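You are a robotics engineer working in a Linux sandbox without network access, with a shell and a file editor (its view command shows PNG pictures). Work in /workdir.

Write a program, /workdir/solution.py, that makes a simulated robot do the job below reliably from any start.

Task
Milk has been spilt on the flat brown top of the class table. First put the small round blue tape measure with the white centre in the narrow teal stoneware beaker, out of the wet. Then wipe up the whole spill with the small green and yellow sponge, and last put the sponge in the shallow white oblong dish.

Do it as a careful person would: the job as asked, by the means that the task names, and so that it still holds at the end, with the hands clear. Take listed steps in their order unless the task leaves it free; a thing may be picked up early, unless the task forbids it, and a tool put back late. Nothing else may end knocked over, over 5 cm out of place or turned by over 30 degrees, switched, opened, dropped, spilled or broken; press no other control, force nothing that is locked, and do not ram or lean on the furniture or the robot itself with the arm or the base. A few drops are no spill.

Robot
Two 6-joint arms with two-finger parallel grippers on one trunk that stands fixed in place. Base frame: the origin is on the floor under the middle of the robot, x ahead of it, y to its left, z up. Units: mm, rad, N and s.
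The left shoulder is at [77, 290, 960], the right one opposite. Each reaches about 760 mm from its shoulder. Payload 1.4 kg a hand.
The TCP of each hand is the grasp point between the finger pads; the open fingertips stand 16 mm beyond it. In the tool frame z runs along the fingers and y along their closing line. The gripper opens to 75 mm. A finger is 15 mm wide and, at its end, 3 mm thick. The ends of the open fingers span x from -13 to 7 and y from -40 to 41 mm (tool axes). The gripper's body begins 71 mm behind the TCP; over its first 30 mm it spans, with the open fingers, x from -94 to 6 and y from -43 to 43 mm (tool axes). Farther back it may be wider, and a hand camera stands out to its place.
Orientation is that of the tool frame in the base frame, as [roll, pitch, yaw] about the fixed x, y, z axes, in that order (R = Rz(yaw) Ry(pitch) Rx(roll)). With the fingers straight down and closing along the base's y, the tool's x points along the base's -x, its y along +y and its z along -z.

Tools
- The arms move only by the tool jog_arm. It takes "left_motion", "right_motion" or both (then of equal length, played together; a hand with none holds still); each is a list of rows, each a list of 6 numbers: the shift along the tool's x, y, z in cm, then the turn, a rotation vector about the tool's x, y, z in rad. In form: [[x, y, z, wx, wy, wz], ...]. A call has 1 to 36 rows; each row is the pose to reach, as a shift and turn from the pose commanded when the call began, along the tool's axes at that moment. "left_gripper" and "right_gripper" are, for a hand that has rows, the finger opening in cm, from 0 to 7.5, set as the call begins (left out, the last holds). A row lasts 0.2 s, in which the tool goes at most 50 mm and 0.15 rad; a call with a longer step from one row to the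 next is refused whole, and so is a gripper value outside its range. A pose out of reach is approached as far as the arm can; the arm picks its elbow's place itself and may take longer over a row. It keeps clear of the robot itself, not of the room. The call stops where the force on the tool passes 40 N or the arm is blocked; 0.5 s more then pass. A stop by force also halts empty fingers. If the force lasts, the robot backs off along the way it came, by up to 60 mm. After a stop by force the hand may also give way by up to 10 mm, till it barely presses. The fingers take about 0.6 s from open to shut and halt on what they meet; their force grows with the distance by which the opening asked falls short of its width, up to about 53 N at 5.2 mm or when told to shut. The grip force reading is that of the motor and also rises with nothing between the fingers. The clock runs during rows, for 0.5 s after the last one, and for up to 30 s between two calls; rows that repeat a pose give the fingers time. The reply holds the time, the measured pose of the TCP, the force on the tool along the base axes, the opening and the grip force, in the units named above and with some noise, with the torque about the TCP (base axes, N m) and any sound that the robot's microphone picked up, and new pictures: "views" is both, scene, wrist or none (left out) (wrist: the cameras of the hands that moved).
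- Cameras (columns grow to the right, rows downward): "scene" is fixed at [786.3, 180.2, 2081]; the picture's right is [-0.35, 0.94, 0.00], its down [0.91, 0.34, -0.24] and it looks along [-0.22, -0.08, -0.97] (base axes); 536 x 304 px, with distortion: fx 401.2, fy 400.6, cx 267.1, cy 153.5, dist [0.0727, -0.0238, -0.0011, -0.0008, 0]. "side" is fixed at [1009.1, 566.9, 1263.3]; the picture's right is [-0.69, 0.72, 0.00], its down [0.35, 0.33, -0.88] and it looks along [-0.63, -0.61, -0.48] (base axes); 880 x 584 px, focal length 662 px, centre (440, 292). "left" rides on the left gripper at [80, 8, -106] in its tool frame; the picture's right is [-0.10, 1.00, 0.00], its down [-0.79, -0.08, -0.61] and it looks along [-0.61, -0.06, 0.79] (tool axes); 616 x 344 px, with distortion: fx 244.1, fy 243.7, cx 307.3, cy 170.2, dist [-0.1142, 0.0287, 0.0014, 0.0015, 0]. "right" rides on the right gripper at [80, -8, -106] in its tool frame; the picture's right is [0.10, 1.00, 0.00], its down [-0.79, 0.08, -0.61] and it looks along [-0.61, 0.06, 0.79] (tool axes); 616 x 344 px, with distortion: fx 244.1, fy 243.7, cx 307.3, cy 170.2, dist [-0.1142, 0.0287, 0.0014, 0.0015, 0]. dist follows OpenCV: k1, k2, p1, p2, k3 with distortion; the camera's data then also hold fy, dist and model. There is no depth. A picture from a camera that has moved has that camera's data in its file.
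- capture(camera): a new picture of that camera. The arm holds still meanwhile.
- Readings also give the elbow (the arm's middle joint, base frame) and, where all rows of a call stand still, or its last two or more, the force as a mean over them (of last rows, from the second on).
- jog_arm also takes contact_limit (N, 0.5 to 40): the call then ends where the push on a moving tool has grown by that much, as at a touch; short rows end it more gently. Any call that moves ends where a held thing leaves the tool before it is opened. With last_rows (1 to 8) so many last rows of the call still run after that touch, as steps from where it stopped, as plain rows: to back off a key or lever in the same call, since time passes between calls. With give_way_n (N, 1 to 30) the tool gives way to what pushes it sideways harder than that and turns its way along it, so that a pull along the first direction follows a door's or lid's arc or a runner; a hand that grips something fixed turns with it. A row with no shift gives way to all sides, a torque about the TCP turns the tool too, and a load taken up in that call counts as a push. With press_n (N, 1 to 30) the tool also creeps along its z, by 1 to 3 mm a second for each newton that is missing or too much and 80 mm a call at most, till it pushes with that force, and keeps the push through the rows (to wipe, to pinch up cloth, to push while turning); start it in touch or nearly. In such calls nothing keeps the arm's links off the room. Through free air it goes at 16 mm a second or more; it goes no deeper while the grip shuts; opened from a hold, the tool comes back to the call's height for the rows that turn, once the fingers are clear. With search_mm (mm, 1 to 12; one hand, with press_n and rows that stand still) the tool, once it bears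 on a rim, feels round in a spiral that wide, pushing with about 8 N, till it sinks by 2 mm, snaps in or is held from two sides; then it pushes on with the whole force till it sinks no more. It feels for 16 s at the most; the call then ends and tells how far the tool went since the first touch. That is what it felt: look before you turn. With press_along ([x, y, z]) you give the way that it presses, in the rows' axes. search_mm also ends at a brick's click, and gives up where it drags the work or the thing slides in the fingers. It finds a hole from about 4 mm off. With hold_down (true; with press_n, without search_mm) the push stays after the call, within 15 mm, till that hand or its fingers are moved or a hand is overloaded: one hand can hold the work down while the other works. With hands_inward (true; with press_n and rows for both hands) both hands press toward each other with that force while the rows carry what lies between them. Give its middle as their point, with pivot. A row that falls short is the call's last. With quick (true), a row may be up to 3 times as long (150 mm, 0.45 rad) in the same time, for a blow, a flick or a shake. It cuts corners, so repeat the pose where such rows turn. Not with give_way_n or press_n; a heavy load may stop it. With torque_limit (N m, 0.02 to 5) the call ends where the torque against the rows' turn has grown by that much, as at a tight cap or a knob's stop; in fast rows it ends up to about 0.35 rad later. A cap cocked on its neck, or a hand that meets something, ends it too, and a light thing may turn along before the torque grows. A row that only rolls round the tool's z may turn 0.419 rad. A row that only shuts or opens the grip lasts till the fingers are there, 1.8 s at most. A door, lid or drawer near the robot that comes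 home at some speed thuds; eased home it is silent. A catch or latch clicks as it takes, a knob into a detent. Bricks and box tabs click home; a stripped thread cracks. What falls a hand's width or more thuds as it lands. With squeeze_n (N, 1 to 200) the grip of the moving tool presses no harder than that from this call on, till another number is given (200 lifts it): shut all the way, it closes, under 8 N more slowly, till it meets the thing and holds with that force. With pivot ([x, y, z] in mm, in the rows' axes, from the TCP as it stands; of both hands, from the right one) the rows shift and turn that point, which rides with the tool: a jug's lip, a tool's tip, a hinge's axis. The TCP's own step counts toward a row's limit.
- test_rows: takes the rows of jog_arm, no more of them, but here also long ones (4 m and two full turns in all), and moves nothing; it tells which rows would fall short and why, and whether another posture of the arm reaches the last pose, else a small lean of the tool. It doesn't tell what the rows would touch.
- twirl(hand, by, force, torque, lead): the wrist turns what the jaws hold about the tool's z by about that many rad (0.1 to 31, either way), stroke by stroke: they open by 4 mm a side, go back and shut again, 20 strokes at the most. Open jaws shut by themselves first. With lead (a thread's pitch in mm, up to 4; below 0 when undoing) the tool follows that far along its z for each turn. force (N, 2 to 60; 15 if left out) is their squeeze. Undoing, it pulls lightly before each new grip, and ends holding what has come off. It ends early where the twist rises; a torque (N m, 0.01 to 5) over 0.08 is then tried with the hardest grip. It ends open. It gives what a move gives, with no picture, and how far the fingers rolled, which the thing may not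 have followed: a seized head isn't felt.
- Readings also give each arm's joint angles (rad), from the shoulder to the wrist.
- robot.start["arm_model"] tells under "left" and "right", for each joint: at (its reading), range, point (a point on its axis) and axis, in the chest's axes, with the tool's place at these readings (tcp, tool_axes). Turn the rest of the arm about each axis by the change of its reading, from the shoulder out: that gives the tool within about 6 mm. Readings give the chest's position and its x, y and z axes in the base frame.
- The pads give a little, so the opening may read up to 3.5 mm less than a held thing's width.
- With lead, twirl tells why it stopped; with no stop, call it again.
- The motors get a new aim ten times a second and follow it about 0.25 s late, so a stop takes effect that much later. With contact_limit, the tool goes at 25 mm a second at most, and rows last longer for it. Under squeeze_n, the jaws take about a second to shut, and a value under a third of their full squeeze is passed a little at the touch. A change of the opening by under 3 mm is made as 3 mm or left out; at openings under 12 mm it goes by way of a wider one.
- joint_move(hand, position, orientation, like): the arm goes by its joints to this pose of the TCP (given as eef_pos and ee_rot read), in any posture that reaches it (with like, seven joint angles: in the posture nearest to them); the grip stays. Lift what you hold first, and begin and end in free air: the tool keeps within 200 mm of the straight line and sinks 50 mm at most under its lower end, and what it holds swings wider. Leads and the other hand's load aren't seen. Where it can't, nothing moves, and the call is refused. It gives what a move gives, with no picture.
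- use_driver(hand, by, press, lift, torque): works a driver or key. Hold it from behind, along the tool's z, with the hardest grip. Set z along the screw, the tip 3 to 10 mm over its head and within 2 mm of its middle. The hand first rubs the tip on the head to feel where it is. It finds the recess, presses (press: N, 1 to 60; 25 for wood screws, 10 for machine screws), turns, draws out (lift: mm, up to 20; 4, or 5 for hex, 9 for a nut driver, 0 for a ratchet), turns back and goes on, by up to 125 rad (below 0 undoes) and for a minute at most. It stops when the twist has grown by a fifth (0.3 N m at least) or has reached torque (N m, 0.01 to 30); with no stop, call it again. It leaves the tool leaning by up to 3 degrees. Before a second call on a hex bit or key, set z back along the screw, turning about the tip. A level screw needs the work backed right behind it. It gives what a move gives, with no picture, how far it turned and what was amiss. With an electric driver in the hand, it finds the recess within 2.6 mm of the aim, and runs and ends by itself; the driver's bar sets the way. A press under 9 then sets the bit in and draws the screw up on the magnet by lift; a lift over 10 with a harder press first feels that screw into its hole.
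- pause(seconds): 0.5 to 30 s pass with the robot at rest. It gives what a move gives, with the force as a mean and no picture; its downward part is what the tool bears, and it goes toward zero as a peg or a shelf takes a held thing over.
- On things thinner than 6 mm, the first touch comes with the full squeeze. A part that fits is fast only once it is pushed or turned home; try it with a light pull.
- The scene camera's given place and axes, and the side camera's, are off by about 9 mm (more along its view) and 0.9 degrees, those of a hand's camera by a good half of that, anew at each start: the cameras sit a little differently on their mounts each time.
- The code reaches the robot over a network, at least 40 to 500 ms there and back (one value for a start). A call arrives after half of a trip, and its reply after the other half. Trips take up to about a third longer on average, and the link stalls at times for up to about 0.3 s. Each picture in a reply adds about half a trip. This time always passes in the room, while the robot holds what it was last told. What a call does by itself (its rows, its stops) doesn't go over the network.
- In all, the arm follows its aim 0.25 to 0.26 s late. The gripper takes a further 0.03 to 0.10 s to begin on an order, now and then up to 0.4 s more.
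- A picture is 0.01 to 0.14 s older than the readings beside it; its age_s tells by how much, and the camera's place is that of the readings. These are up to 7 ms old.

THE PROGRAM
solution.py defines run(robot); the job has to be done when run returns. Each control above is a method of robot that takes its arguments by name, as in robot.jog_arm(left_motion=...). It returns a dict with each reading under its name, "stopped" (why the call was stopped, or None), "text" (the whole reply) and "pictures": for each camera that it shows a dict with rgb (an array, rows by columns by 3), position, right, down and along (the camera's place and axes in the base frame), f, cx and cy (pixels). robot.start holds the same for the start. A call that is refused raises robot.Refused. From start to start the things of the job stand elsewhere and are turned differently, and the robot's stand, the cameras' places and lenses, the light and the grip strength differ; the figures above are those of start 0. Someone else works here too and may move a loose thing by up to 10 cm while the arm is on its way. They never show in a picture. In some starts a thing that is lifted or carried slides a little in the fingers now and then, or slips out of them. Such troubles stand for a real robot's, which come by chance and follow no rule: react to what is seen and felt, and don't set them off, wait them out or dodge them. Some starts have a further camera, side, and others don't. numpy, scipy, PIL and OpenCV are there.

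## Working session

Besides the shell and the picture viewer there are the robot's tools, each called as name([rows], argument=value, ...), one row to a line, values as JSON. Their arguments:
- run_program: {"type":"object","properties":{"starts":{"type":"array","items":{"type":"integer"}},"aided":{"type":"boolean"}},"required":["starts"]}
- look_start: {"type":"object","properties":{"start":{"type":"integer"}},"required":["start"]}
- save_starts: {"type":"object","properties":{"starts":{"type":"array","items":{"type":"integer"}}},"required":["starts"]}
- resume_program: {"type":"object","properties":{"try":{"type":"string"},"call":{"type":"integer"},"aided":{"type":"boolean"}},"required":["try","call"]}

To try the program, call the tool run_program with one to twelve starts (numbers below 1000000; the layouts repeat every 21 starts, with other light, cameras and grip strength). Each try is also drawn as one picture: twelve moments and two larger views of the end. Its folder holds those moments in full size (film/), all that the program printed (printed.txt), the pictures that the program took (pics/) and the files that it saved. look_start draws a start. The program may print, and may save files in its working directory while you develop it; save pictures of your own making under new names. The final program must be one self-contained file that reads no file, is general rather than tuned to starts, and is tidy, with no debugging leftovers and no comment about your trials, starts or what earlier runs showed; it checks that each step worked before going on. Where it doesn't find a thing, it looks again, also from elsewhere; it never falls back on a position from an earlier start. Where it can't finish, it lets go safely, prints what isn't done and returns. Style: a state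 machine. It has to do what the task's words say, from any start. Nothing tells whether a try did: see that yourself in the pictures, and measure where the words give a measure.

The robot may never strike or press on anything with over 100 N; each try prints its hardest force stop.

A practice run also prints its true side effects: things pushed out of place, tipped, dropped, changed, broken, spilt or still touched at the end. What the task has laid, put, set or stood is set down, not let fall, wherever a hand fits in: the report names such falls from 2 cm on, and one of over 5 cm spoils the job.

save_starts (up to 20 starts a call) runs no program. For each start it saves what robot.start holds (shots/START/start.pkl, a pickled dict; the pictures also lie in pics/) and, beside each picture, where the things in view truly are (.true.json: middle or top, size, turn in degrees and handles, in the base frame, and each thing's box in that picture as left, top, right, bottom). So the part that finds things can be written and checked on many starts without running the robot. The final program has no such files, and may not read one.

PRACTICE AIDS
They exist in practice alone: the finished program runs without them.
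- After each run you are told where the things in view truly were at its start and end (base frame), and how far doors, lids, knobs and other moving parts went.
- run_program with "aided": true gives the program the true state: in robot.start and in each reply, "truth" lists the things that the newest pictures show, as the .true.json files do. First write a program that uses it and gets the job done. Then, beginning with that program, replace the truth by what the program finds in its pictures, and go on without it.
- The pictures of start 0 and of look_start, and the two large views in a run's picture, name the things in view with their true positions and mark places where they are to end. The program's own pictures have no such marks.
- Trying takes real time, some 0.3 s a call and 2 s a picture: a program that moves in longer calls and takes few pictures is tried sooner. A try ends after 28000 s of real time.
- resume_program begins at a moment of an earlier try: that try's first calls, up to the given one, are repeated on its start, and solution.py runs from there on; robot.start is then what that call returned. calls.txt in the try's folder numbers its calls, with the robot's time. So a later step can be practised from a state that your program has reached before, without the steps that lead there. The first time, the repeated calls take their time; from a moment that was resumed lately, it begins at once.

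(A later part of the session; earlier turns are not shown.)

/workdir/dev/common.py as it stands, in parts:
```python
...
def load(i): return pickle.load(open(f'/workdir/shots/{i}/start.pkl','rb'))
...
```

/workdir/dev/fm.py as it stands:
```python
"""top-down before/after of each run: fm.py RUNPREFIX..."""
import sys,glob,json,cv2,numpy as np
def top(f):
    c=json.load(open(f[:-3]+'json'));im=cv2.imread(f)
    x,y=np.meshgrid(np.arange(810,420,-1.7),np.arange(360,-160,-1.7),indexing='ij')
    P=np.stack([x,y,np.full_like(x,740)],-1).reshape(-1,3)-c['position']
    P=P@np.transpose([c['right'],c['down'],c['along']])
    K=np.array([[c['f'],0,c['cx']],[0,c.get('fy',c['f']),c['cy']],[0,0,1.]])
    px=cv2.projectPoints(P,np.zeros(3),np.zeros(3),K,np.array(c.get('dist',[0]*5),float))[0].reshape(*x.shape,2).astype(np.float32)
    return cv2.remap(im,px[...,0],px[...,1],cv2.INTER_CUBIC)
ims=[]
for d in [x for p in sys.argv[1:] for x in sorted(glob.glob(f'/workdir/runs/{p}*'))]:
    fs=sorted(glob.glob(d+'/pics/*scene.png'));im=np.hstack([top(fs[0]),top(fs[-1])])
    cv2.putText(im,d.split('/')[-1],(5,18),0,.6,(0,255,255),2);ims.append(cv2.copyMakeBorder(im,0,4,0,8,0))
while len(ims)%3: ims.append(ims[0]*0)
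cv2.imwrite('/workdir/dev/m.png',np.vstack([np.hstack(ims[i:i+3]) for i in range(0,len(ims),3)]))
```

run_program(starts=[2000,2001,2002,2003,2004,2005,2006,2007,2008,2009,2010,2011], aided=false)

```text
start 2000: the program ran to its end; ended at 212 s after 96 calls; force stops 0; side effects: none; picture: runs/031_start2000/film.png
truly, at the start (base frame, mm): tape measure middle [399.0, -163.0, 748.0], turned 75.0 degrees; stoneware beaker middle [650.0, -50.0, 783.0], turned 0.0 degrees; sponge middle [510.0, 70.0, 756.0]; wool soap dish top [710.0, 100.0, 746.0], turned 0.0 degrees; cotton reel middle [479.0, -67.0, 763.0], turned -25.0 degrees; punch needle pack middle [552.0, -211.0, 752.0], turned -35.0 degrees
truly, at the end (base frame, mm): tape measure middle [649.0, -50.0, 759.0], turned 83.0 degrees; stoneware beaker middle [650.0, -50.0, 783.0], turned 0.0 degrees; sponge middle [702.0, 99.0, 762.0]; wool soap dish top [710.0, 100.0, 746.0], turned 0.0 degrees; punch needle pack middle [552.0, -211.0, 752.0], turned -35.0 degrees; cotton reel middle [479.0, -67.0, 763.0], turned -25.0 degrees; yarn ball middle [699.0, -285.0, 780.0], turned -15.0 degrees; yarn ball middle [674.0, -175.0, 780.0], turned 10.0 degrees; marker pen middle [585.0, -73.0, 749.0], turned -60.0 degrees
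truly, parts that move: straw mobile turns from -90 (shut) to 90 (open) degrees: 0 at the start, 0 to 0 on the way, 0 at the end

start 2001: the program ran to its end; ended at 252 s after 114 calls; force stops 0; side effects: none; picture: runs/031_start2001/film.png
truly, at the start (base frame, mm): tape measure middle [396.0, -182.0, 748.0], turned -53.0 degrees; stoneware beaker middle [650.0, -50.0, 783.0], turned 0.0 degrees; sponge middle [510.0, 70.0, 756.0]; wool soap dish top [710.0, 100.0, 746.0], turned 0.0 degrees; cotton reel middle [479.0, -67.0, 763.0], turned -25.0 degrees; marker pen middle [585.0, -73.0, 749.0], turned -60.0 degrees; punch needle pack middle [552.0, -211.0, 752.0], turned -35.0 degrees
truly, at the end (base frame, mm): tape measure middle [650.0, -51.0, 758.0], turned -76.0 degrees; stoneware beaker middle [650.0, -50.0, 783.0], turned 0.0 degrees; sponge middle [707.0, 98.0, 762.0]; wool soap dish top [710.0, 100.0, 746.0], turned 0.0 degrees; punch needle pack middle [552.0, -211.0, 752.0], turned -35.0 degrees; cotton reel middle [479.0, -67.0, 763.0], turned -25.0 degrees; yarn ball middle [699.0, -285.0, 780.0], turned -15.0 degrees; yarn ball middle [674.0, -175.0, 780.0], turned 10.0 degrees; marker pen middle [585.0, -73.0, 749.0], turned -60.0 degrees
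truly, parts that move: straw mobile turns from -90 (shut) to 90 (open) degrees: 0 at the start, 0 to 0 on the way, 0 at the end
PICK_TAPE: the tape is not seen where it was

start 2002: the program ran to its end; ended at 211 s after 105 calls; force stops 0; side effects: none; picture: runs/031_start2002/film.png
truly, at the start (base frame, mm): tape measure middle [411.0, -158.0, 748.0], turned 11.0 degrees; stoneware beaker middle [650.0, -50.0, 783.0], turned 0.0 degrees; sponge middle [510.0, 70.0, 756.0]; wool soap dish top [710.0, 100.0, 746.0], turned 0.0 degrees; cotton reel middle [479.0, -67.0, 763.0], turned -25.0 degrees; punch needle pack middle [552.0, -211.0, 752.0], turned -35.0 degrees
truly, at the end (base frame, mm): tape measure middle [649.0, -50.0, 759.0], turned 30.0 degrees; stoneware beaker middle [650.0, -50.0, 783.0], turned 0.0 degrees; sponge middle [708.0, 97.0, 762.0]; wool soap dish top [710.0, 100.0, 746.0], turned 0.0 degrees; punch needle pack middle [552.0, -211.0, 752.0], turned -35.0 degrees; cotton reel middle [479.0, -67.0, 763.0], turned -25.0 degrees; yarn ball middle [699.0, -285.0, 780.0], turned -15.0 degrees; yarn ball middle [674.0, -175.0, 780.0], turned 10.0 degrees; marker pen middle [585.0, -73.0, 749.0], turned -60.0 degrees
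truly, parts that move: straw mobile turns from -90 (shut) to 90 (open) degrees: 0 at the start, 0 to 0 on the way, 0 at the end
PUT_TAPE: the beaker is not seen where it was

start 2003: the program ran to its end; ended at 209 s after 102 calls; force stops 0; side effects: none; picture: runs/031_start2003/film.png
truly, at the start (base frame, mm): tape measure middle [396.0, -168.0, 748.0], turned -60.0 degrees; stoneware beaker middle [650.0, -50.0, 783.0], turned 0.0 degrees; sponge middle [510.0, 70.0, 756.0]; wool soap dish top [710.0, 100.0, 746.0], turned 0.0 degrees; cotton reel middle [479.0, -67.0, 763.0], turned -25.0 degrees; punch needle pack middle [552.0, -211.0, 752.0], turned -35.0 degrees; marker pen middle [585.0, -73.0, 749.0], turned -60.0 degrees; yarn ball middle [674.0, -175.0, 780.0], turned 10.0 degrees
truly, at the end (base frame, mm): tape measure middle [649.0, -50.0, 758.0], turned -86.0 degrees; stoneware beaker middle [650.0, -50.0, 783.0], turned 0.0 degrees; sponge middle [711.0, 96.0, 762.0]; wool soap dish top [710.0, 100.0, 746.0], turned 0.0 degrees; punch needle pack middle [552.0, -211.0, 752.0], turned -35.0 degrees; cotton reel middle [479.0, -67.0, 763.0], turned -25.0 degrees; yarn ball middle [699.0, -285.0, 780.0], turned -15.0 degrees; yarn ball middle [674.0, -175.0, 780.0], turned 10.0 degrees; marker pen middle [585.0, -73.0, 749.0], turned -60.0 degrees
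truly, parts that move: straw mobile turns from -90 (shut) to 90 (open) degrees: 0 at the start, 0 to 0 on the way, 0 at the end
PICK_TAPE: the tape is not seen where it was

start 2004: the program ran to its end; ended at 216 s after 102 calls; force stops 0; side effects: none; picture: runs/031_start2004/film.png
truly, at the start (base frame, mm): tape measure middle [391.0, -162.0, 748.0], turned 97.0 degrees; stoneware beaker middle [650.0, -50.0, 783.0], turned 0.0 degrees; sponge middle [510.0, 70.0, 756.0]; wool soap dish top [710.0, 100.0, 746.0], turned 0.0 degrees; cotton reel middle [479.0, -67.0, 763.0], turned -25.0 degrees; punch needle pack middle [552.0, -211.0, 752.0], turned -35.0 degrees
truly, at the end (base frame, mm): tape measure middle [650.0, -51.0, 758.0], turned 73.0 degrees; stoneware beaker middle [650.0, -50.0, 783.0], turned 0.0 degrees; sponge middle [710.0, 99.0, 762.0]; wool soap dish top [710.0, 100.0, 746.0], turned 0.0 degrees; punch needle pack middle [552.0, -211.0, 752.0], turned -35.0 degrees; cotton reel middle [479.0, -67.0, 763.0], turned -25.0 degrees; yarn ball middle [699.0, -285.0, 780.0], turned -15.0 degrees; yarn ball middle [674.0, -175.0, 780.0], turned 10.0 degrees; marker pen middle [585.0, -73.0, 749.0], turned -60.0 degrees
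truly, parts that move: straw mobile turns from -90 (shut) to 90 (open) degrees: 0 at the start, 0 to 0 on the way, 0 at the end
PICK_TAPE: the tape is not seen where it was

start 2005: the program ran to its end; ended at 217 s after 109 calls; force stops 0; side effects: none; picture: runs/031_start2005/film.png
truly, at the start (base frame, mm): tape measure middle [404.0, -189.0, 748.0], turned 96.0 degrees; stoneware beaker middle [650.0, -50.0, 783.0], turned 0.0 degrees; sponge middle [510.0, 70.0, 756.0]; wool soap dish top [710.0, 100.0, 746.0], turned 0.0 degrees; cotton reel middle [479.0, -67.0, 763.0], turned -25.0 degrees
truly, at the end (base frame, mm): tape measure middle [650.0, -50.0, 759.0], turned 111.0 degrees; stoneware beaker middle [650.0, -50.0, 783.0], turned 0.0 degrees; sponge middle [702.0, 99.0, 762.0]; wool soap dish top [710.0, 100.0, 746.0], turned 0.0 degrees; punch needle pack middle [552.0, -211.0, 752.0], turned -35.0 degrees; cotton reel middle [479.0, -67.0, 763.0], turned -25.0 degrees; yarn ball middle [699.0, -285.0, 780.0], turned -15.0 degrees; yarn ball middle [674.0, -175.0, 780.0], turned 10.0 degrees; marker pen middle [585.0, -73.0, 749.0], turned -60.0 degrees
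truly, parts that move: straw mobile turns from -90 (shut) to 90 (open) degrees: 0 at the start, 0 to 0 on the way, 0 at the end
PICK_TAPE: the tape is not seen where it was

start 2006: the program ran to its end; ended at 192 s after 93 calls; force stops 0; side effects: none; picture: runs/031_start2006/film.png
truly, at the start (base frame, mm): tape measure middle [401.0, -176.0, 748.0], turned 65.0 degrees; stoneware beaker middle [650.0, -50.0, 783.0], turned 0.0 degrees; sponge middle [510.0, 70.0, 756.0]; wool soap dish top [710.0, 100.0, 746.0], turned 0.0 degrees; cotton reel middle [479.0, -67.0, 763.0], turned -25.0 degrees; punch needle pack middle [552.0, -211.0, 752.0], turned -35.0 degrees
truly, at the end (base frame, mm): tape measure middle [650.0, -50.0, 761.0], turned 86.0 degrees; stoneware beaker middle [650.0, -50.0, 783.0], turned 0.0 degrees; sponge middle [719.0, 100.0, 762.0]; wool soap dish top [710.0, 100.0, 746.0], turned 0.0 degrees; punch needle pack middle [552.0, -211.0, 752.0], turned -35.0 degrees; cotton reel middle [479.0, -67.0, 763.0], turned -25.0 degrees; yarn ball middle [699.0, -285.0, 780.0], turned -15.0 degrees; yarn ball middle [674.0, -175.0, 780.0], turned 10.0 degrees; marker pen middle [585.0, -73.0, 749.0], turned -60.0 degrees
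truly, parts that move: straw mobile turns from -90 (shut) to 90 (open) degrees: 0 at the start, 0 to 0 on the way, 0 at the end

start 2007: the program ran to its end; ended at 217 s after 90 calls; force stops 0; side effects: none; picture: runs/031_start2007/film.png
truly, at the start (base frame, mm): tape measure middle [395.0, -165.0, 748.0], turned 106.0 degrees; stoneware beaker middle [650.0, -50.0, 783.0], turned 0.0 degrees; sponge middle [510.0, 70.0, 756.0]; wool soap dish top [710.0, 100.0, 746.0], turned 0.0 degrees; cotton reel middle [479.0, -67.0, 763.0], turned -25.0 degrees; punch needle pack middle [552.0, -211.0, 752.0], turned -35.0 degrees; marker pen middle [585.0, -73.0, 749.0], turned -60.0 degrees
truly, at the end (base frame, mm): tape measure middle [650.0, -50.0, 760.0], turned 115.0 degrees; stoneware beaker middle [650.0, -50.0, 783.0], turned 0.0 degrees; sponge middle [708.0, 97.0, 762.0]; wool soap dish top [710.0, 100.0, 746.0], turned 0.0 degrees; punch needle pack middle [552.0, -211.0, 752.0], turned -35.0 degrees; cotton reel middle [479.0, -67.0, 763.0], turned -25.0 degrees; yarn ball middle [699.0, -285.0, 780.0], turned -15.0 degrees; yarn ball middle [674.0, -175.0, 780.0], turned 10.0 degrees; marker pen middle [585.0, -73.0, 749.0], turned -60.0 degrees
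truly, parts that move: straw mobile turns from -90 (shut) to 90 (open) degrees: 0 at the start, 0 to 0 on the way, 0 at the end

start 2008: the program ran to its end; ended at 213 s after 100 calls; force stops 0; side effects: none; picture: runs/031_start2008/film.png
truly, at the start (base frame, mm): tape measure middle [407.0, -185.0, 748.0], turned 120.0 degrees; stoneware beaker middle [650.0, -50.0, 783.0], turned 0.0 degrees; sponge middle [510.0, 70.0, 756.0]; wool soap dish top [710.0, 100.0, 746.0], turned 0.0 degrees; cotton reel middle [479.0, -67.0, 763.0], turned -25.0 degrees
truly, at the end (base frame, mm): tape measure middle [651.0, -49.0, 760.0], turned 139.0 degrees; stoneware beaker middle [650.0, -50.0, 783.0], turned 0.0 degrees; sponge middle [708.0, 98.0, 762.0]; wool soap dish top [710.0, 100.0, 746.0], turned 0.0 degrees; punch needle pack middle [552.0, -211.0, 752.0], turned -35.0 degrees; cotton reel middle [479.0, -67.0, 763.0], turned -25.0 degrees; yarn ball middle [699.0, -285.0, 780.0], turned -15.0 degrees; marker pen middle [585.0, -73.0, 749.0], turned -60.0 degrees; yarn ball middle [674.0, -175.0, 780.0], turned 10.0 degrees
truly, parts that move: straw mobile turns from -90 (shut) to 90 (open) degrees: 0 at the start, 0 to 0 on the way, 0 at the end

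start 2009: the program ran to its end; ended at 194 s after 94 calls; force stops 0; side effects: none; picture: runs/031_start2009/film.png
truly, at the start (base frame, mm): tape measure middle [406.0, -180.0, 748.0], turned -39.0 degrees; stoneware beaker middle [650.0, -50.0, 783.0], turned 0.0 degrees; sponge middle [510.0, 70.0, 756.0]; wool soap dish top [710.0, 100.0, 746.0], turned 0.0 degrees; cotton reel middle [479.0, -67.0, 763.0], turned -25.0 degrees; punch needle pack middle [552.0, -211.0, 752.0], turned -35.0 degrees
truly, at the end (base frame, mm): tape measure middle [650.0, -50.0, 760.0], turned -40.0 degrees; stoneware beaker middle [650.0, -50.0, 783.0], turned 0.0 degrees; sponge middle [706.0, 96.0, 762.0]; wool soap dish top [710.0, 100.0, 746.0], turned 0.0 degrees; punch needle pack middle [552.0, -211.0, 752.0], turned -35.0 degrees; cotton reel middle [479.0, -67.0, 763.0], turned -25.0 degrees; yarn ball middle [699.0, -285.0, 780.0], turned -15.0 degrees; yarn ball middle [674.0, -175.0, 780.0], turned 10.0 degrees; marker pen middle [585.0, -73.0, 749.0], turned -60.0 degrees
truly, parts that move: straw mobile turns from -90 (shut) to 90 (open) degrees: 0 at the start, 0 to 0 on the way, 0 at the end

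start 2010: the program ran to its end; ended at 201 s after 94 calls; force stops 0; side effects: none; picture: runs/031_start2010/film.png
truly, at the start (base frame, mm): tape measure middle [398.0, -177.0, 748.0], turned 59.0 degrees; stoneware beaker middle [650.0, -50.0, 783.0], turned 0.0 degrees; sponge middle [510.0, 70.0, 756.0]; wool soap dish top [710.0, 100.0, 746.0], turned 0.0 degrees; cotton reel middle [479.0, -67.0, 763.0], turned -25.0 degrees; punch needle pack middle [552.0, -211.0, 752.0], turned -35.0 degrees; marker pen middle [585.0, -73.0, 749.0], turned -60.0 degrees; yarn ball middle [674.0, -175.0, 780.0], turned 10.0 degrees
truly, at the end (base frame, mm): tape measure middle [649.0, -50.0, 759.0], turned 63.0 degrees; stoneware beaker middle [650.0, -50.0, 783.0], turned 0.0 degrees; sponge middle [704.0, 97.0, 762.0]; wool soap dish top [710.0, 100.0, 746.0], turned 0.0 degrees; punch needle pack middle [552.0, -211.0, 752.0], turned -35.0 degrees; cotton reel middle [479.0, -67.0, 763.0], turned -25.0 degrees; yarn ball middle [699.0, -285.0, 780.0], turned -15.0 degrees; yarn ball middle [674.0, -175.0, 780.0], turned 10.0 degrees; marker pen middle [585.0, -73.0, 749.0], turned -60.0 degrees
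truly, parts that move: straw mobile turns from -90 (shut) to 90 (open) degrees: 0 at the start, 0 to 0 on the way, 0 at the end

start 2011: the program ran to its end; ended at 193 s after 92 calls; force stops 0; side effects: none; picture: runs/031_start2011/film.png
truly, at the start (base frame, mm): tape measure middle [410.0, -185.0, 748.0], turned 8.0 degrees; stoneware beaker middle [650.0, -50.0, 783.0], turned 0.0 degrees; sponge middle [510.0, 70.0, 756.0]; wool soap dish top [710.0, 100.0, 746.0], turned 0.0 degrees; cotton reel middle [479.0, -67.0, 763.0], turned -25.0 degrees; punch needle pack middle [552.0, -211.0, 752.0], turned -35.0 degrees; marker pen middle [585.0, -73.0, 749.0], turned -60.0 degrees; yarn ball middle [674.0, -175.0, 780.0], turned 10.0 degrees
truly, at the end (base frame, mm): tape measure middle [650.0, -50.0, 759.0], turned 10.0 degrees; stoneware beaker middle [650.0, -50.0, 783.0], turned 0.0 degrees; sponge middle [704.0, 95.0, 762.0]; wool soap dish top [710.0, 100.0, 746.0], turned 0.0 degrees; punch needle pack middle [552.0, -211.0, 752.0], turned -35.0 degrees; cotton reel middle [479.0, -67.0, 763.0], turned -25.0 degrees; yarn ball middle [699.0, -285.0, 780.0], turned -15.0 degrees; yarn ball middle [674.0, -175.0, 780.0], turned 10.0 degrees; marker pen middle [585.0, -73.0, 749.0], turned -60.0 degrees
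truly, parts that move: straw mobile turns from -90 (shut) to 90 (open) degrees: 0 at the start, 0 to 0 on the way, 0 at the end
```

```bash
cd /workdir && python3 dev/fm.py 031 && cp dev/m.png dev/m031.png
```

```text
(no output)
```

View /workdir/dev/m031.png

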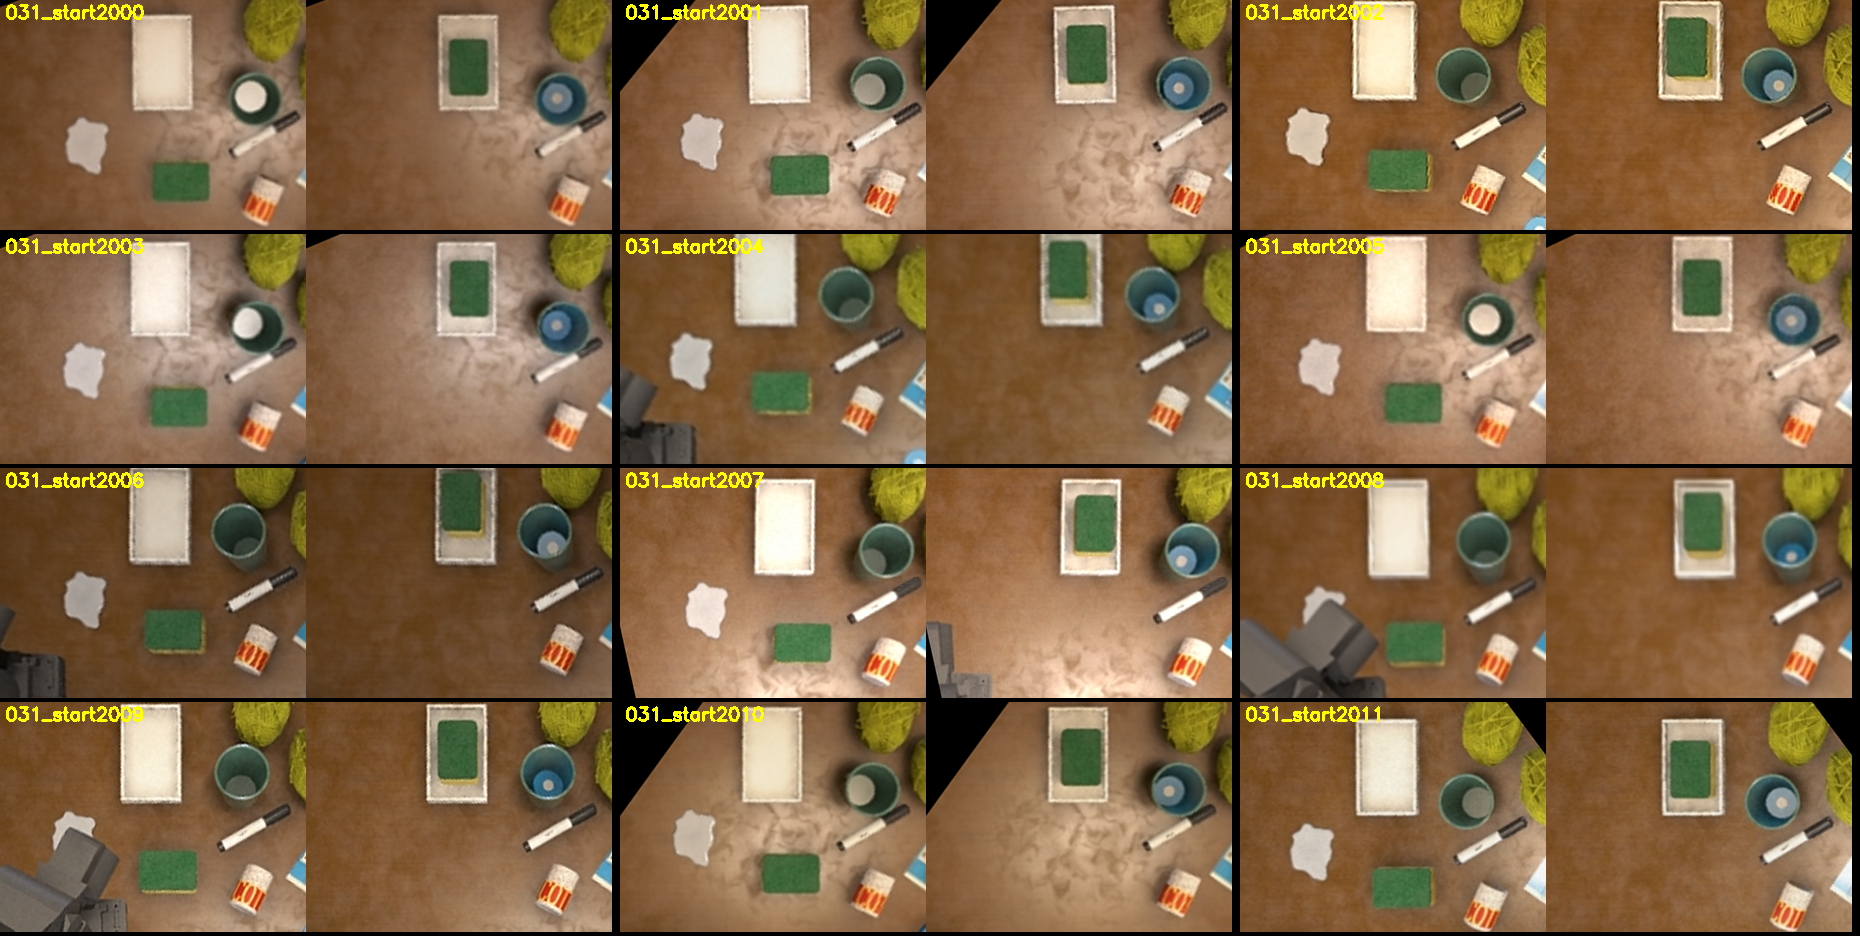

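run_program(starts=[2012,2013,2014,2015,2016,2017,2018,2019,2020,2021,2022,2023], aided=false)

```text
start 2012: the program ran to its end; ended at 200 s after 94 calls; force stops 0; side effects: none; picture: runs/032_start2012/film.png
truly, at the start (base frame, mm): tape measure middle [395.0, -174.0, 748.0], turned 16.0 degrees; stoneware beaker middle [650.0, -50.0, 783.0], turned 0.0 degrees; sponge middle [510.0, 70.0, 756.0]; wool soap dish top [710.0, 100.0, 746.0], turned 0.0 degrees; cotton reel middle [479.0, -67.0, 763.0], turned -25.0 degrees; punch needle pack middle [552.0, -211.0, 752.0], turned -35.0 degrees; marker pen middle [585.0, -73.0, 749.0], turned -60.0 degrees; yarn ball middle [674.0, -175.0, 780.0], turned 10.0 degrees
truly, at the end (base frame, mm): tape measure middle [649.0, -50.0, 758.0], turned 30.0 degrees; stoneware beaker middle [650.0, -50.0, 783.0], turned 0.0 degrees; sponge middle [704.0, 100.0, 762.0]; wool soap dish top [710.0, 100.0, 746.0], turned 0.0 degrees; punch needle pack middle [552.0, -211.0, 752.0], turned -35.0 degrees; cotton reel middle [479.0, -67.0, 763.0], turned -25.0 degrees; yarn ball middle [699.0, -285.0, 780.0], turned -15.0 degrees; yarn ball middle [674.0, -175.0, 780.0], turned 10.0 degrees; marker pen middle [585.0, -73.0, 749.0], turned -60.0 degrees
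truly, parts that move: straw mobile turns from -90 (shut) to 90 (open) degrees: 0 at the start, 0 to 0 on the way, 0 at the end

start 2013: the program ran to its end; ended at 202 s after 90 calls; force stops 0; side effects: none; picture: runs/032_start2013/film.png
truly, at the start (base frame, mm): tape measure middle [391.0, -172.0, 748.0], turned 94.0 degrees; stoneware beaker middle [650.0, -50.0, 783.0], turned 0.0 degrees; sponge middle [510.0, 70.0, 756.0]; wool soap dish top [710.0, 100.0, 746.0], turned 0.0 degrees; cotton reel middle [479.0, -67.0, 763.0], turned -25.0 degrees; punch needle pack middle [552.0, -211.0, 752.0], turned -35.0 degrees
truly, at the end (base frame, mm): tape measure middle [650.0, -50.0, 759.0], turned 140.0 degrees; stoneware beaker middle [650.0, -50.0, 783.0], turned 0.0 degrees; sponge middle [705.0, 97.0, 762.0]; wool soap dish top [710.0, 100.0, 746.0], turned 0.0 degrees; punch needle pack middle [552.0, -211.0, 752.0], turned -35.0 degrees; cotton reel middle [479.0, -67.0, 763.0], turned -25.0 degrees; yarn ball middle [699.0, -285.0, 780.0], turned -15.0 degrees; yarn ball middle [674.0, -175.0, 780.0], turned 10.0 degrees; marker pen middle [585.0, -73.0, 749.0], turned -60.0 degrees
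truly, parts that move: straw mobile turns from -90 (shut) to 90 (open) degrees: 0 at the start, 0 to 0 on the way, 0 at the end

start 2014: the program ran to its end; ended at 215 s after 107 calls; force stops 0; side effects: none; picture: runs/032_start2014/film.png
truly, at the start (base frame, mm): tape measure middle [395.0, -239.0, 748.0], turned 162.0 degrees; stoneware beaker middle [650.0, -100.0, 783.0], turned 0.0 degrees; sponge middle [510.0, 20.0, 756.0]; wool soap dish top [710.0, 50.0, 746.0], turned 0.0 degrees; cotton reel middle [479.0, -117.0, 763.0], turned -25.0 degrees; punch needle pack middle [552.0, -261.0, 752.0], turned -35.0 degrees; marker pen middle [585.0, -123.0, 749.0], turned -60.0 degrees
truly, at the end (base frame, mm): tape measure middle [651.0, -100.0, 759.0], turned 135.0 degrees; stoneware beaker middle [650.0, -100.0, 783.0], turned 0.0 degrees; sponge middle [708.0, 47.0, 762.0]; wool soap dish top [710.0, 50.0, 746.0], turned 0.0 degrees; punch needle pack middle [552.0, -261.0, 752.0], turned -35.0 degrees; cotton reel middle [479.0, -117.0, 763.0], turned -25.0 degrees; marker pen middle [585.0, -123.0, 749.0], turned -60.0 degrees; yarn ball middle [674.0, -225.0, 780.0], turned 10.0 degrees; yarn ball middle [699.0, -335.0, 780.0], turned -15.0 degrees
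truly, parts that move: straw mobile turns from -90 (shut) to 90 (open) degrees: 0 at the start, 0 to 0 on the way, 0 at the end
PICK_TAPE: the tape has moved

start 2015: the program ran to its end; ended at 225 s after 113 calls; force stops 0; side effects: none; picture: runs/032_start2015/film.png
truly, at the start (base frame, mm): tape measure middle [404.0, -177.0, 748.0], turned 93.0 degrees; stoneware beaker middle [650.0, -50.0, 783.0], turned 0.0 degrees; sponge middle [510.0, 70.0, 756.0]; wool soap dish top [710.0, 100.0, 746.0], turned 0.0 degrees; cotton reel middle [479.0, -67.0, 763.0], turned -25.0 degrees; marker pen middle [585.0, -73.0, 749.0], turned -60.0 degrees
truly, at the end (base frame, mm): tape measure middle [651.0, -50.0, 761.0], turned 115.0 degrees; stoneware beaker middle [651.0, -50.0, 783.0], turned 0.0 degrees; sponge middle [712.0, 99.0, 762.0]; wool soap dish top [710.0, 100.0, 746.0], turned 0.0 degrees; punch needle pack middle [552.0, -211.0, 752.0], turned -35.0 degrees; cotton reel middle [479.0, -67.0, 763.0], turned -25.0 degrees; yarn ball middle [699.0, -285.0, 780.0], turned -15.0 degrees; marker pen middle [585.0, -73.0, 749.0], turned -60.0 degrees; yarn ball middle [674.0, -175.0, 780.0], turned 10.0 degrees
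truly, parts that move: straw mobile turns from -90 (shut) to 90 (open) degrees: 0 at the start, 0 to 0 on the way, 0 at the end
PUT_TAPE: the beaker is not seen where it was
PUT_TAPE: the right arm stopped: stopped in row 13 (right hand): the arm was blocked; the commanded pose is now the measured one

start 2016: the program ran to its end; ended at 213 s after 97 calls; force stops 0; side effects: none; picture: runs/032_start2016/film.png
truly, at the start (base frame, mm): tape measure middle [394.0, -165.0, 748.0], turned -143.0 degrees; stoneware beaker middle [650.0, -50.0, 783.0], turned 0.0 degrees; sponge middle [510.0, 70.0, 756.0]; wool soap dish top [710.0, 100.0, 746.0], turned 0.0 degrees; cotton reel middle [479.0, -67.0, 763.0], turned -25.0 degrees; punch needle pack middle [552.0, -211.0, 752.0], turned -35.0 degrees; marker pen middle [585.0, -73.0, 749.0], turned -60.0 degrees; yarn ball middle [674.0, -175.0, 780.0], turned 10.0 degrees
truly, at the end (base frame, mm): tape measure middle [650.0, -50.0, 760.0], turned -140.0 degrees; stoneware beaker middle [650.0, -50.0, 783.0], turned 0.0 degrees; sponge middle [710.0, 100.0, 762.0]; wool soap dish top [710.0, 100.0, 746.0], turned 0.0 degrees; punch needle pack middle [552.0, -211.0, 752.0], turned -35.0 degrees; cotton reel middle [479.0, -67.0, 763.0], turned -25.0 degrees; yarn ball middle [699.0, -285.0, 780.0], turned -15.0 degrees; yarn ball middle [674.0, -175.0, 780.0], turned 10.0 degrees; marker pen middle [585.0, -73.0, 749.0], turned -60.0 degrees
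truly, parts that move: straw mobile turns from -90 (shut) to 90 (open) degrees: 0 at the start, 0 to 0 on the way, 0 at the end

start 2017: the program ran to its end; ended at 213 s after 95 calls; force stops 0; side effects: none; picture: runs/032_start2017/film.png
truly, at the start (base frame, mm): tape measure middle [408.0, -194.0, 748.0], turned 111.0 degrees; stoneware beaker middle [650.0, -50.0, 783.0], turned 0.0 degrees; sponge middle [510.0, 70.0, 756.0]; wool soap dish top [710.0, 100.0, 746.0], turned 0.0 degrees; cotton reel middle [479.0, -67.0, 763.0], turned -25.0 degrees; punch needle pack middle [552.0, -211.0, 752.0], turned -35.0 degrees
truly, at the end (base frame, mm): tape measure middle [650.0, -50.0, 760.0], turned 85.0 degrees; stoneware beaker middle [650.0, -50.0, 783.0], turned 0.0 degrees; sponge middle [702.0, 99.0, 762.0]; wool soap dish top [710.0, 100.0, 746.0], turned 0.0 degrees; punch needle pack middle [552.0, -211.0, 752.0], turned -35.0 degrees; cotton reel middle [479.0, -67.0, 763.0], turned -25.0 degrees; yarn ball middle [699.0, -285.0, 780.0], turned -15.0 degrees; yarn ball middle [674.0, -175.0, 780.0], turned 10.0 degrees; marker pen middle [585.0, -73.0, 749.0], turned -60.0 degrees
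truly, parts that move: straw mobile turns from -90 (shut) to 90 (open) degrees: 0 at the start, 0 to 0 on the way, 0 at the end

start 2018: the program ran to its end; ended at 201 s after 89 calls; force stops 0; side effects: none; picture: runs/032_start2018/film.png
truly, at the start (base frame, mm): tape measure middle [416.0, -160.0, 748.0], turned -4.0 degrees; stoneware beaker middle [650.0, -50.0, 783.0], turned 0.0 degrees; sponge middle [510.0, 70.0, 756.0]; wool soap dish top [710.0, 100.0, 746.0], turned 0.0 degrees; cotton reel middle [479.0, -67.0, 763.0], turned -25.0 degrees; punch needle pack middle [552.0, -211.0, 752.0], turned -35.0 degrees; marker pen middle [585.0, -73.0, 749.0], turned -60.0 degrees
truly, at the end (base frame, mm): tape measure middle [650.0, -50.0, 759.0], turned 57.0 degrees; stoneware beaker middle [650.0, -50.0, 783.0], turned 0.0 degrees; sponge middle [713.0, 98.0, 762.0]; wool soap dish top [710.0, 100.0, 746.0], turned 0.0 degrees; punch needle pack middle [552.0, -211.0, 752.0], turned -35.0 degrees; cotton reel middle [479.0, -67.0, 763.0], turned -25.0 degrees; yarn ball middle [699.0, -285.0, 780.0], turned -15.0 degrees; yarn ball middle [674.0, -175.0, 780.0], turned 10.0 degrees; marker pen middle [585.0, -73.0, 749.0], turned -60.0 degrees
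truly, parts that move: straw mobile turns from -90 (shut) to 90 (open) degrees: 0 at the start, 0 to 0 on the way, 0 at the end

start 2019: the program ran to its end; ended at 217 s after 105 calls; force stops 0; side effects: none; picture: runs/032_start2019/film.png
truly, at the start (base frame, mm): tape measure middle [398.0, -191.0, 748.0], turned -76.0 degrees; stoneware beaker middle [650.0, -50.0, 783.0], turned 0.0 degrees; sponge middle [510.0, 70.0, 756.0]; wool soap dish top [710.0, 100.0, 746.0], turned 0.0 degrees; cotton reel middle [479.0, -67.0, 763.0], turned -25.0 degrees; punch needle pack middle [552.0, -211.0, 752.0], turned -35.0 degrees
truly, at the end (base frame, mm): tape measure middle [649.0, -50.0, 759.0], turned -1.0 degrees; stoneware beaker middle [649.0, -50.0, 783.0], turned 0.0 degrees; sponge middle [710.0, 97.0, 762.0]; wool soap dish top [710.0, 100.0, 746.0], turned 0.0 degrees; punch needle pack middle [552.0, -211.0, 752.0], turned -35.0 degrees; cotton reel middle [479.0, -67.0, 763.0], turned -25.0 degrees; yarn ball middle [699.0, -285.0, 780.0], turned -15.0 degrees; yarn ball middle [674.0, -175.0, 780.0], turned 10.0 degrees; marker pen middle [585.0, -73.0, 749.0], turned -60.0 degrees
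truly, parts that move: straw mobile turns from -90 (shut) to 90 (open) degrees: 0 at the start, 0 to 0 on the way, 0 at the end
PICK_TAPE: the tape has moved

start 2020: the program ran to its end; ended at 224 s after 99 calls; force stops 0; side effects: none; picture: runs/032_start2020/film.png
truly, at the start (base frame, mm): tape measure middle [401.0, -163.0, 748.0], turned 119.0 degrees; stoneware beaker middle [650.0, -50.0, 783.0], turned 0.0 degrees; sponge middle [510.0, 70.0, 756.0]; wool soap dish top [710.0, 100.0, 746.0], turned 0.0 degrees; cotton reel middle [479.0, -67.0, 763.0], turned -25.0 degrees; punch needle pack middle [552.0, -211.0, 752.0], turned -35.0 degrees
truly, at the end (base frame, mm): tape measure middle [650.0, -50.0, 760.0], turned 107.0 degrees; stoneware beaker middle [650.0, -50.0, 783.0], turned 0.0 degrees; sponge middle [706.0, 97.0, 762.0]; wool soap dish top [710.0, 100.0, 746.0], turned 0.0 degrees; punch needle pack middle [552.0, -211.0, 752.0], turned -35.0 degrees; cotton reel middle [479.0, -67.0, 763.0], turned -25.0 degrees; yarn ball middle [699.0, -285.0, 780.0], turned -15.0 degrees; yarn ball middle [674.0, -175.0, 780.0], turned 10.0 degrees; marker pen middle [585.0, -73.0, 749.0], turned -60.0 degrees
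truly, parts that move: straw mobile turns from -90 (shut) to 90 (open) degrees: 0 at the start, 0 to 0 on the way, 0 at the end
PICK_TAPE: the tape has moved

start 2021: the program ran to its end; ended at 193 s after 93 calls; force stops 0; side effects: none; picture: runs/032_start2021/film.png
truly, at the start (base frame, mm): tape measure middle [399.0, -163.0, 748.0], turned 75.0 degrees; stoneware beaker middle [650.0, -50.0, 783.0], turned 0.0 degrees; sponge middle [510.0, 70.0, 756.0]; wool soap dish top [710.0, 100.0, 746.0], turned 0.0 degrees; cotton reel middle [479.0, -67.0, 763.0], turned -25.0 degrees; punch needle pack middle [552.0, -211.0, 752.0], turned -35.0 degrees; marker pen middle [585.0, -73.0, 749.0], turned -60.0 degrees; yarn ball middle [674.0, -175.0, 780.0], turned 10.0 degrees
truly, at the end (base frame, mm): tape measure middle [650.0, -50.0, 761.0], turned 89.0 degrees; stoneware beaker middle [650.0, -50.0, 783.0], turned 0.0 degrees; sponge middle [703.0, 97.0, 762.0]; wool soap dish top [710.0, 100.0, 746.0], turned 0.0 degrees; punch needle pack middle [552.0, -211.0, 752.0], turned -35.0 degrees; cotton reel middle [479.0, -67.0, 763.0], turned -25.0 degrees; yarn ball middle [699.0, -285.0, 780.0], turned -15.0 degrees; yarn ball middle [674.0, -175.0, 780.0], turned 10.0 degrees; marker pen middle [585.0, -73.0, 749.0], turned -60.0 degrees
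truly, parts that move: straw mobile turns from -90 (shut) to 90 (open) degrees: 0 at the start, 0 to 0 on the way, 0 at the end

start 2022: the program ran to its end; ended at 218 s after 95 calls; force stops 0; side effects: none; picture: runs/032_start2022/film.png
truly, at the start (base frame, mm): tape measure middle [396.0, -182.0, 748.0], turned -53.0 degrees; stoneware beaker middle [650.0, -50.0, 783.0], turned 0.0 degrees; sponge middle [510.0, 70.0, 756.0]; wool soap dish top [710.0, 100.0, 746.0], turned 0.0 degrees; cotton reel middle [479.0, -67.0, 763.0], turned -25.0 degrees
truly, at the end (base frame, mm): tape measure middle [650.0, -50.0, 761.0], turned -51.0 degrees; stoneware beaker middle [650.0, -50.0, 783.0], turned 0.0 degrees; sponge middle [709.0, 97.0, 762.0]; wool soap dish top [710.0, 100.0, 746.0], turned 0.0 degrees; punch needle pack middle [552.0, -211.0, 752.0], turned -35.0 degrees; cotton reel middle [479.0, -67.0, 763.0], turned -25.0 degrees; yarn ball middle [699.0, -285.0, 780.0], turned -15.0 degrees; marker pen middle [585.0, -73.0, 749.0], turned -60.0 degrees; yarn ball middle [674.0, -175.0, 780.0], turned 10.0 degrees
truly, parts that move: straw mobile turns from -90 (shut) to 90 (open) degrees: 0 at the start, 0 to 0 on the way, 0 at the end

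start 2023: the program ran to its end; ended at 194 s after 94 calls; force stops 0; side effects: none; picture: runs/032_start2023/film.png
truly, at the start (base frame, mm): tape measure middle [411.0, -158.0, 748.0], turned 11.0 degrees; stoneware beaker middle [650.0, -50.0, 783.0], turned 0.0 degrees; sponge middle [510.0, 70.0, 756.0]; wool soap dish top [710.0, 100.0, 746.0], turned 0.0 degrees; cotton reel middle [479.0, -67.0, 763.0], turned -25.0 degrees; punch needle pack middle [552.0, -211.0, 752.0], turned -35.0 degrees
truly, at the end (base frame, mm): tape measure middle [650.0, -50.0, 760.0], turned 42.0 degrees; stoneware beaker middle [650.0, -50.0, 783.0], turned 0.0 degrees; sponge middle [711.0, 95.0, 762.0]; wool soap dish top [710.0, 100.0, 746.0], turned 0.0 degrees; punch needle pack middle [552.0, -211.0, 752.0], turned -35.0 degrees; cotton reel middle [479.0, -67.0, 763.0], turned -25.0 degrees; yarn ball middle [699.0, -285.0, 780.0], turned -15.0 degrees; yarn ball middle [674.0, -175.0, 780.0], turned 10.0 degrees; marker pen middle [585.0, -73.0, 749.0], turned -60.0 degrees
truly, parts that move: straw mobile turns from -90 (shut) to 90 (open) degrees: 0 at the start, 0 to 0 on the way, 0 at the end
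```

```bash
cd /workdir && python3 dev/fm.py 032 && cp dev/m.png dev/m032.png; sed -n 12,45p runs/032_start2015/calls.txt | tr '\n' ';'; echo; python3 - <<'E'
import cv2, numpy as np, glob, json
fs=sorted(glob.glob('/workdir/runs/032_start2015/pics/*_right.png'))
for f in fs:
    j=json.load(open(f[:-3]+'json')); print(f[-13:-10],j['position'],j['along'])
ims=[]
for f in fs[6:12]:
    im=cv2.imread(f); cv2.putText(im,f[-13:-4],(5,20),0,0.7,(0,255,255),2); ims.append(im)
cv2.imwrite('/workdir/dev/s2015.png',np.vstack([np.hstack(ims[i:i+2]) for i in range(0,6,2)]))
E
```

```text
12 20.4 s jog_arm;13 23.4 s jog_arm;14 25.8 s jog_arm;15 28.6 s jog_arm;16 29.4 s jog_arm;17 31.7 s jog_arm;18 32.5 s jog_arm;19 36.5 s jog_arm;20 37.7 s jog_arm;21 38.5 s jog_arm;22 40.6 s jog_arm;23 42.0 s jog_arm;24 43.9 s jog_arm;25 47.6 s jog_arm;26 49.4 s jog_arm;27 50.2 s joint_move;28 51.6 s jog_arm;29 52.4 s jog_arm;30 54.8 s jog_arm;31 55.6 s jog_arm;32 59.0 s jog_arm;33 60.5 s jog_arm;34 61.9 s jog_arm;35 63.3 s jog_arm;36 64.5 s jog_arm;37 65.3 s jog_arm;38 67.7 s jog_arm;39 69.3 s jog_arm;40 70.1 s jog_arm;41 72.2 s jog_arm;42 73.7 s jog_arm;43 75.5 s jog_arm;44 77.3 s jog_arm;45 78.7 s jog_arm;
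000 [192.4, -455.6, 1121.0] [0.6075, 0.0444, -0.793]
004 [335.3, -206.0, 1057.7] [0.4928, 0.2283, -0.8397]
006 [307.6, -193.0, 1006.8] [0.6099, 0.0862, -0.7878]
009 [312.1, -195.8, 939.1] [0.6231, 0.0901, -0.7769]
011 [318.4, -196.9, 894.5] [0.617, 0.1031, -0.7802]
014 [321.1, -196.5, 861.4] [0.6147, 0.0997, -0.7824]
021 [443.6, -150.0, 948.2] [0.8732, 0.424, -0.2399]
023 [508.2, -120.3, 905.7] [0.8775, 0.4171, -0.2365]
027 [530.8, -111.0, 876.5] [0.8775, 0.42, -0.2315]
037 [444.4, -149.7, 944.0] [0.8856, 0.4189, -0.2007]
040 [509.6, -121.1, 903.0] [0.8853, 0.4188, -0.2024]
047 [531.5, -113.2, 870.7] [0.8867, 0.4163, -0.2013]
051 [531.7, -114.1, 850.0] [0.8842, 0.4208, -0.2029]
```

View /workdir/dev/m032.png

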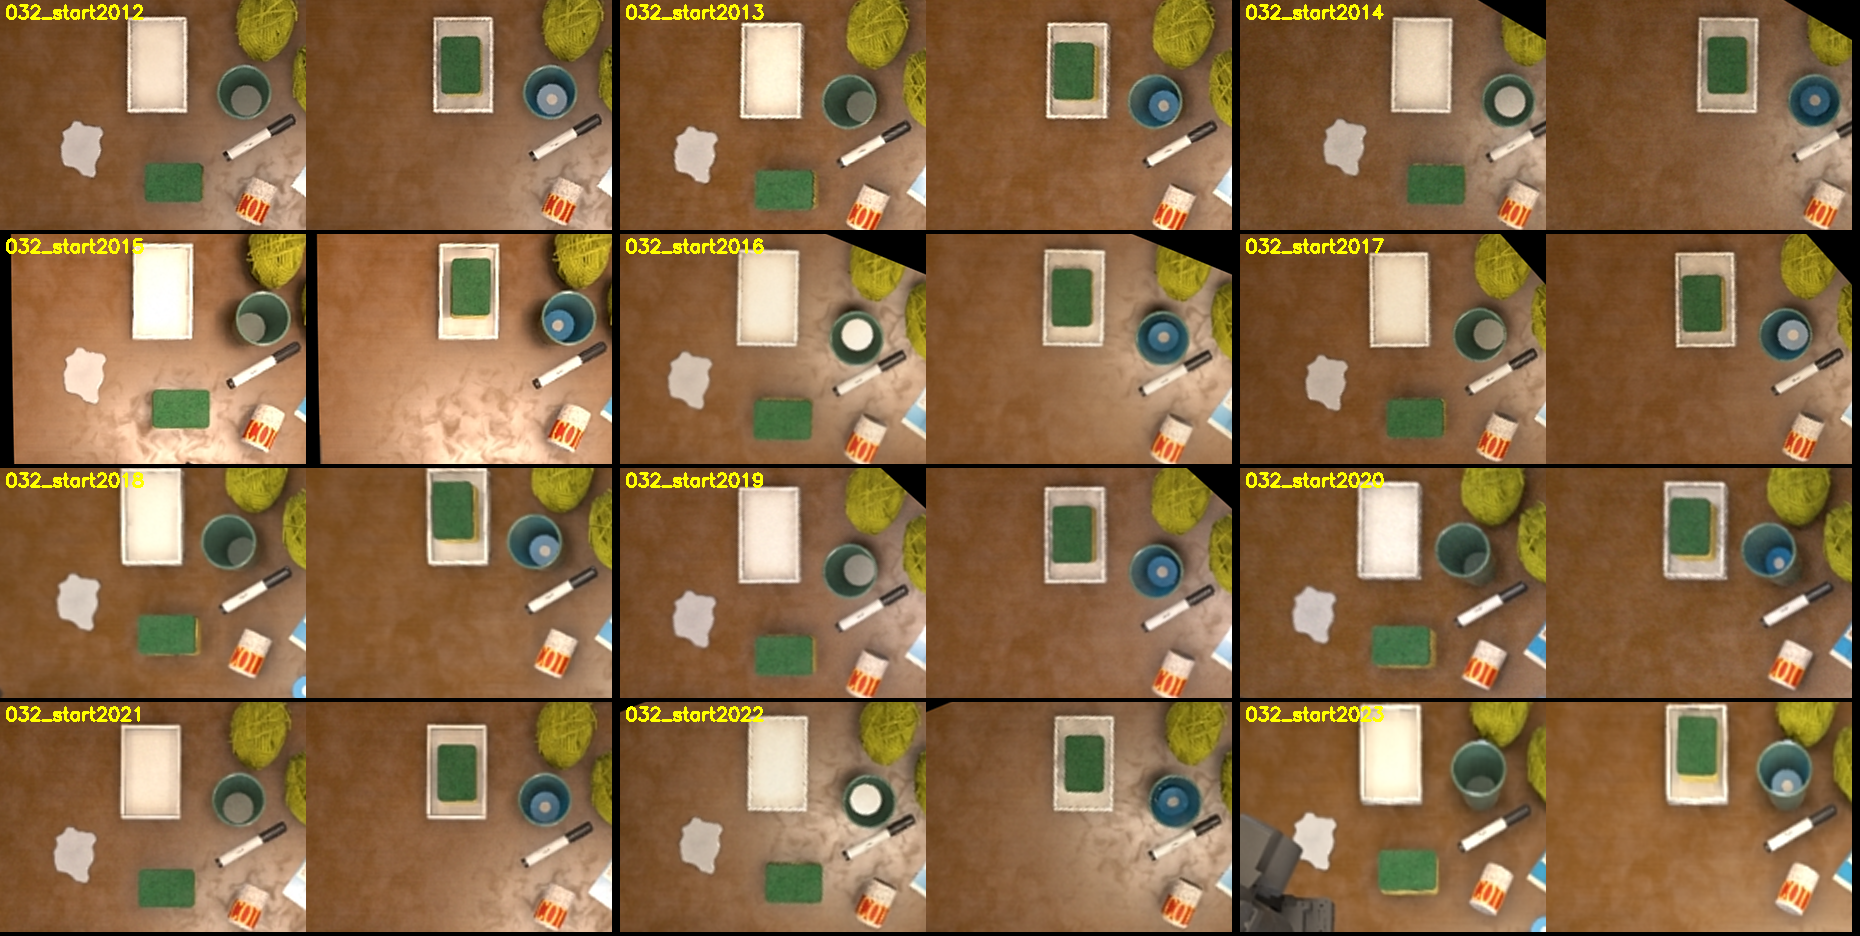

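View /workdir/dev/s2015.png

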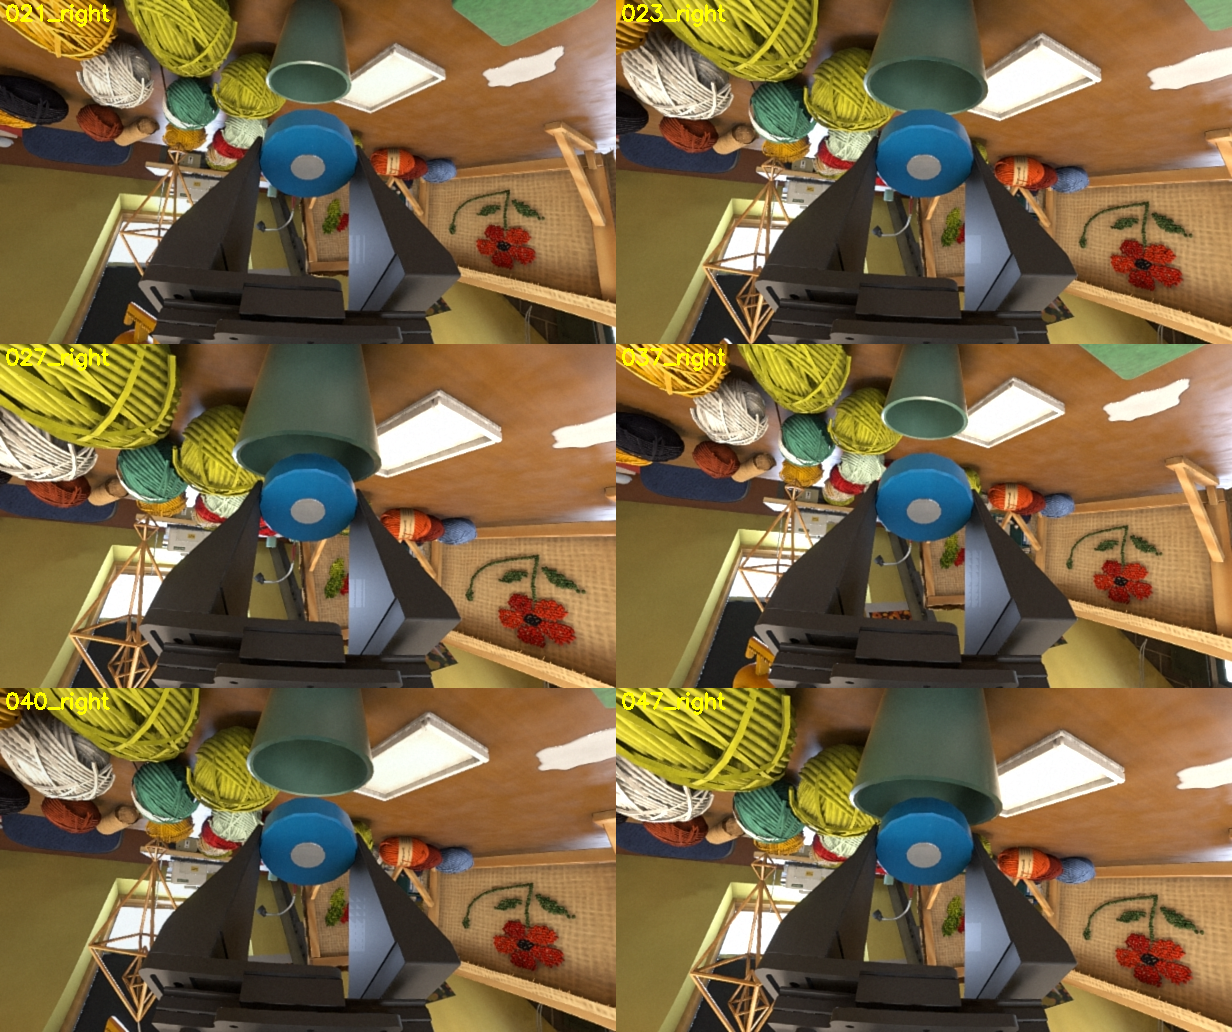

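```bash
cd /workdir && cat > solution.py <<'E'
def run(robot):
    print('\n'.join(l for l in robot.start['text'].splitlines() if not l.startswith(('left', 'chest'))))
E
```

```text
(no output)
```

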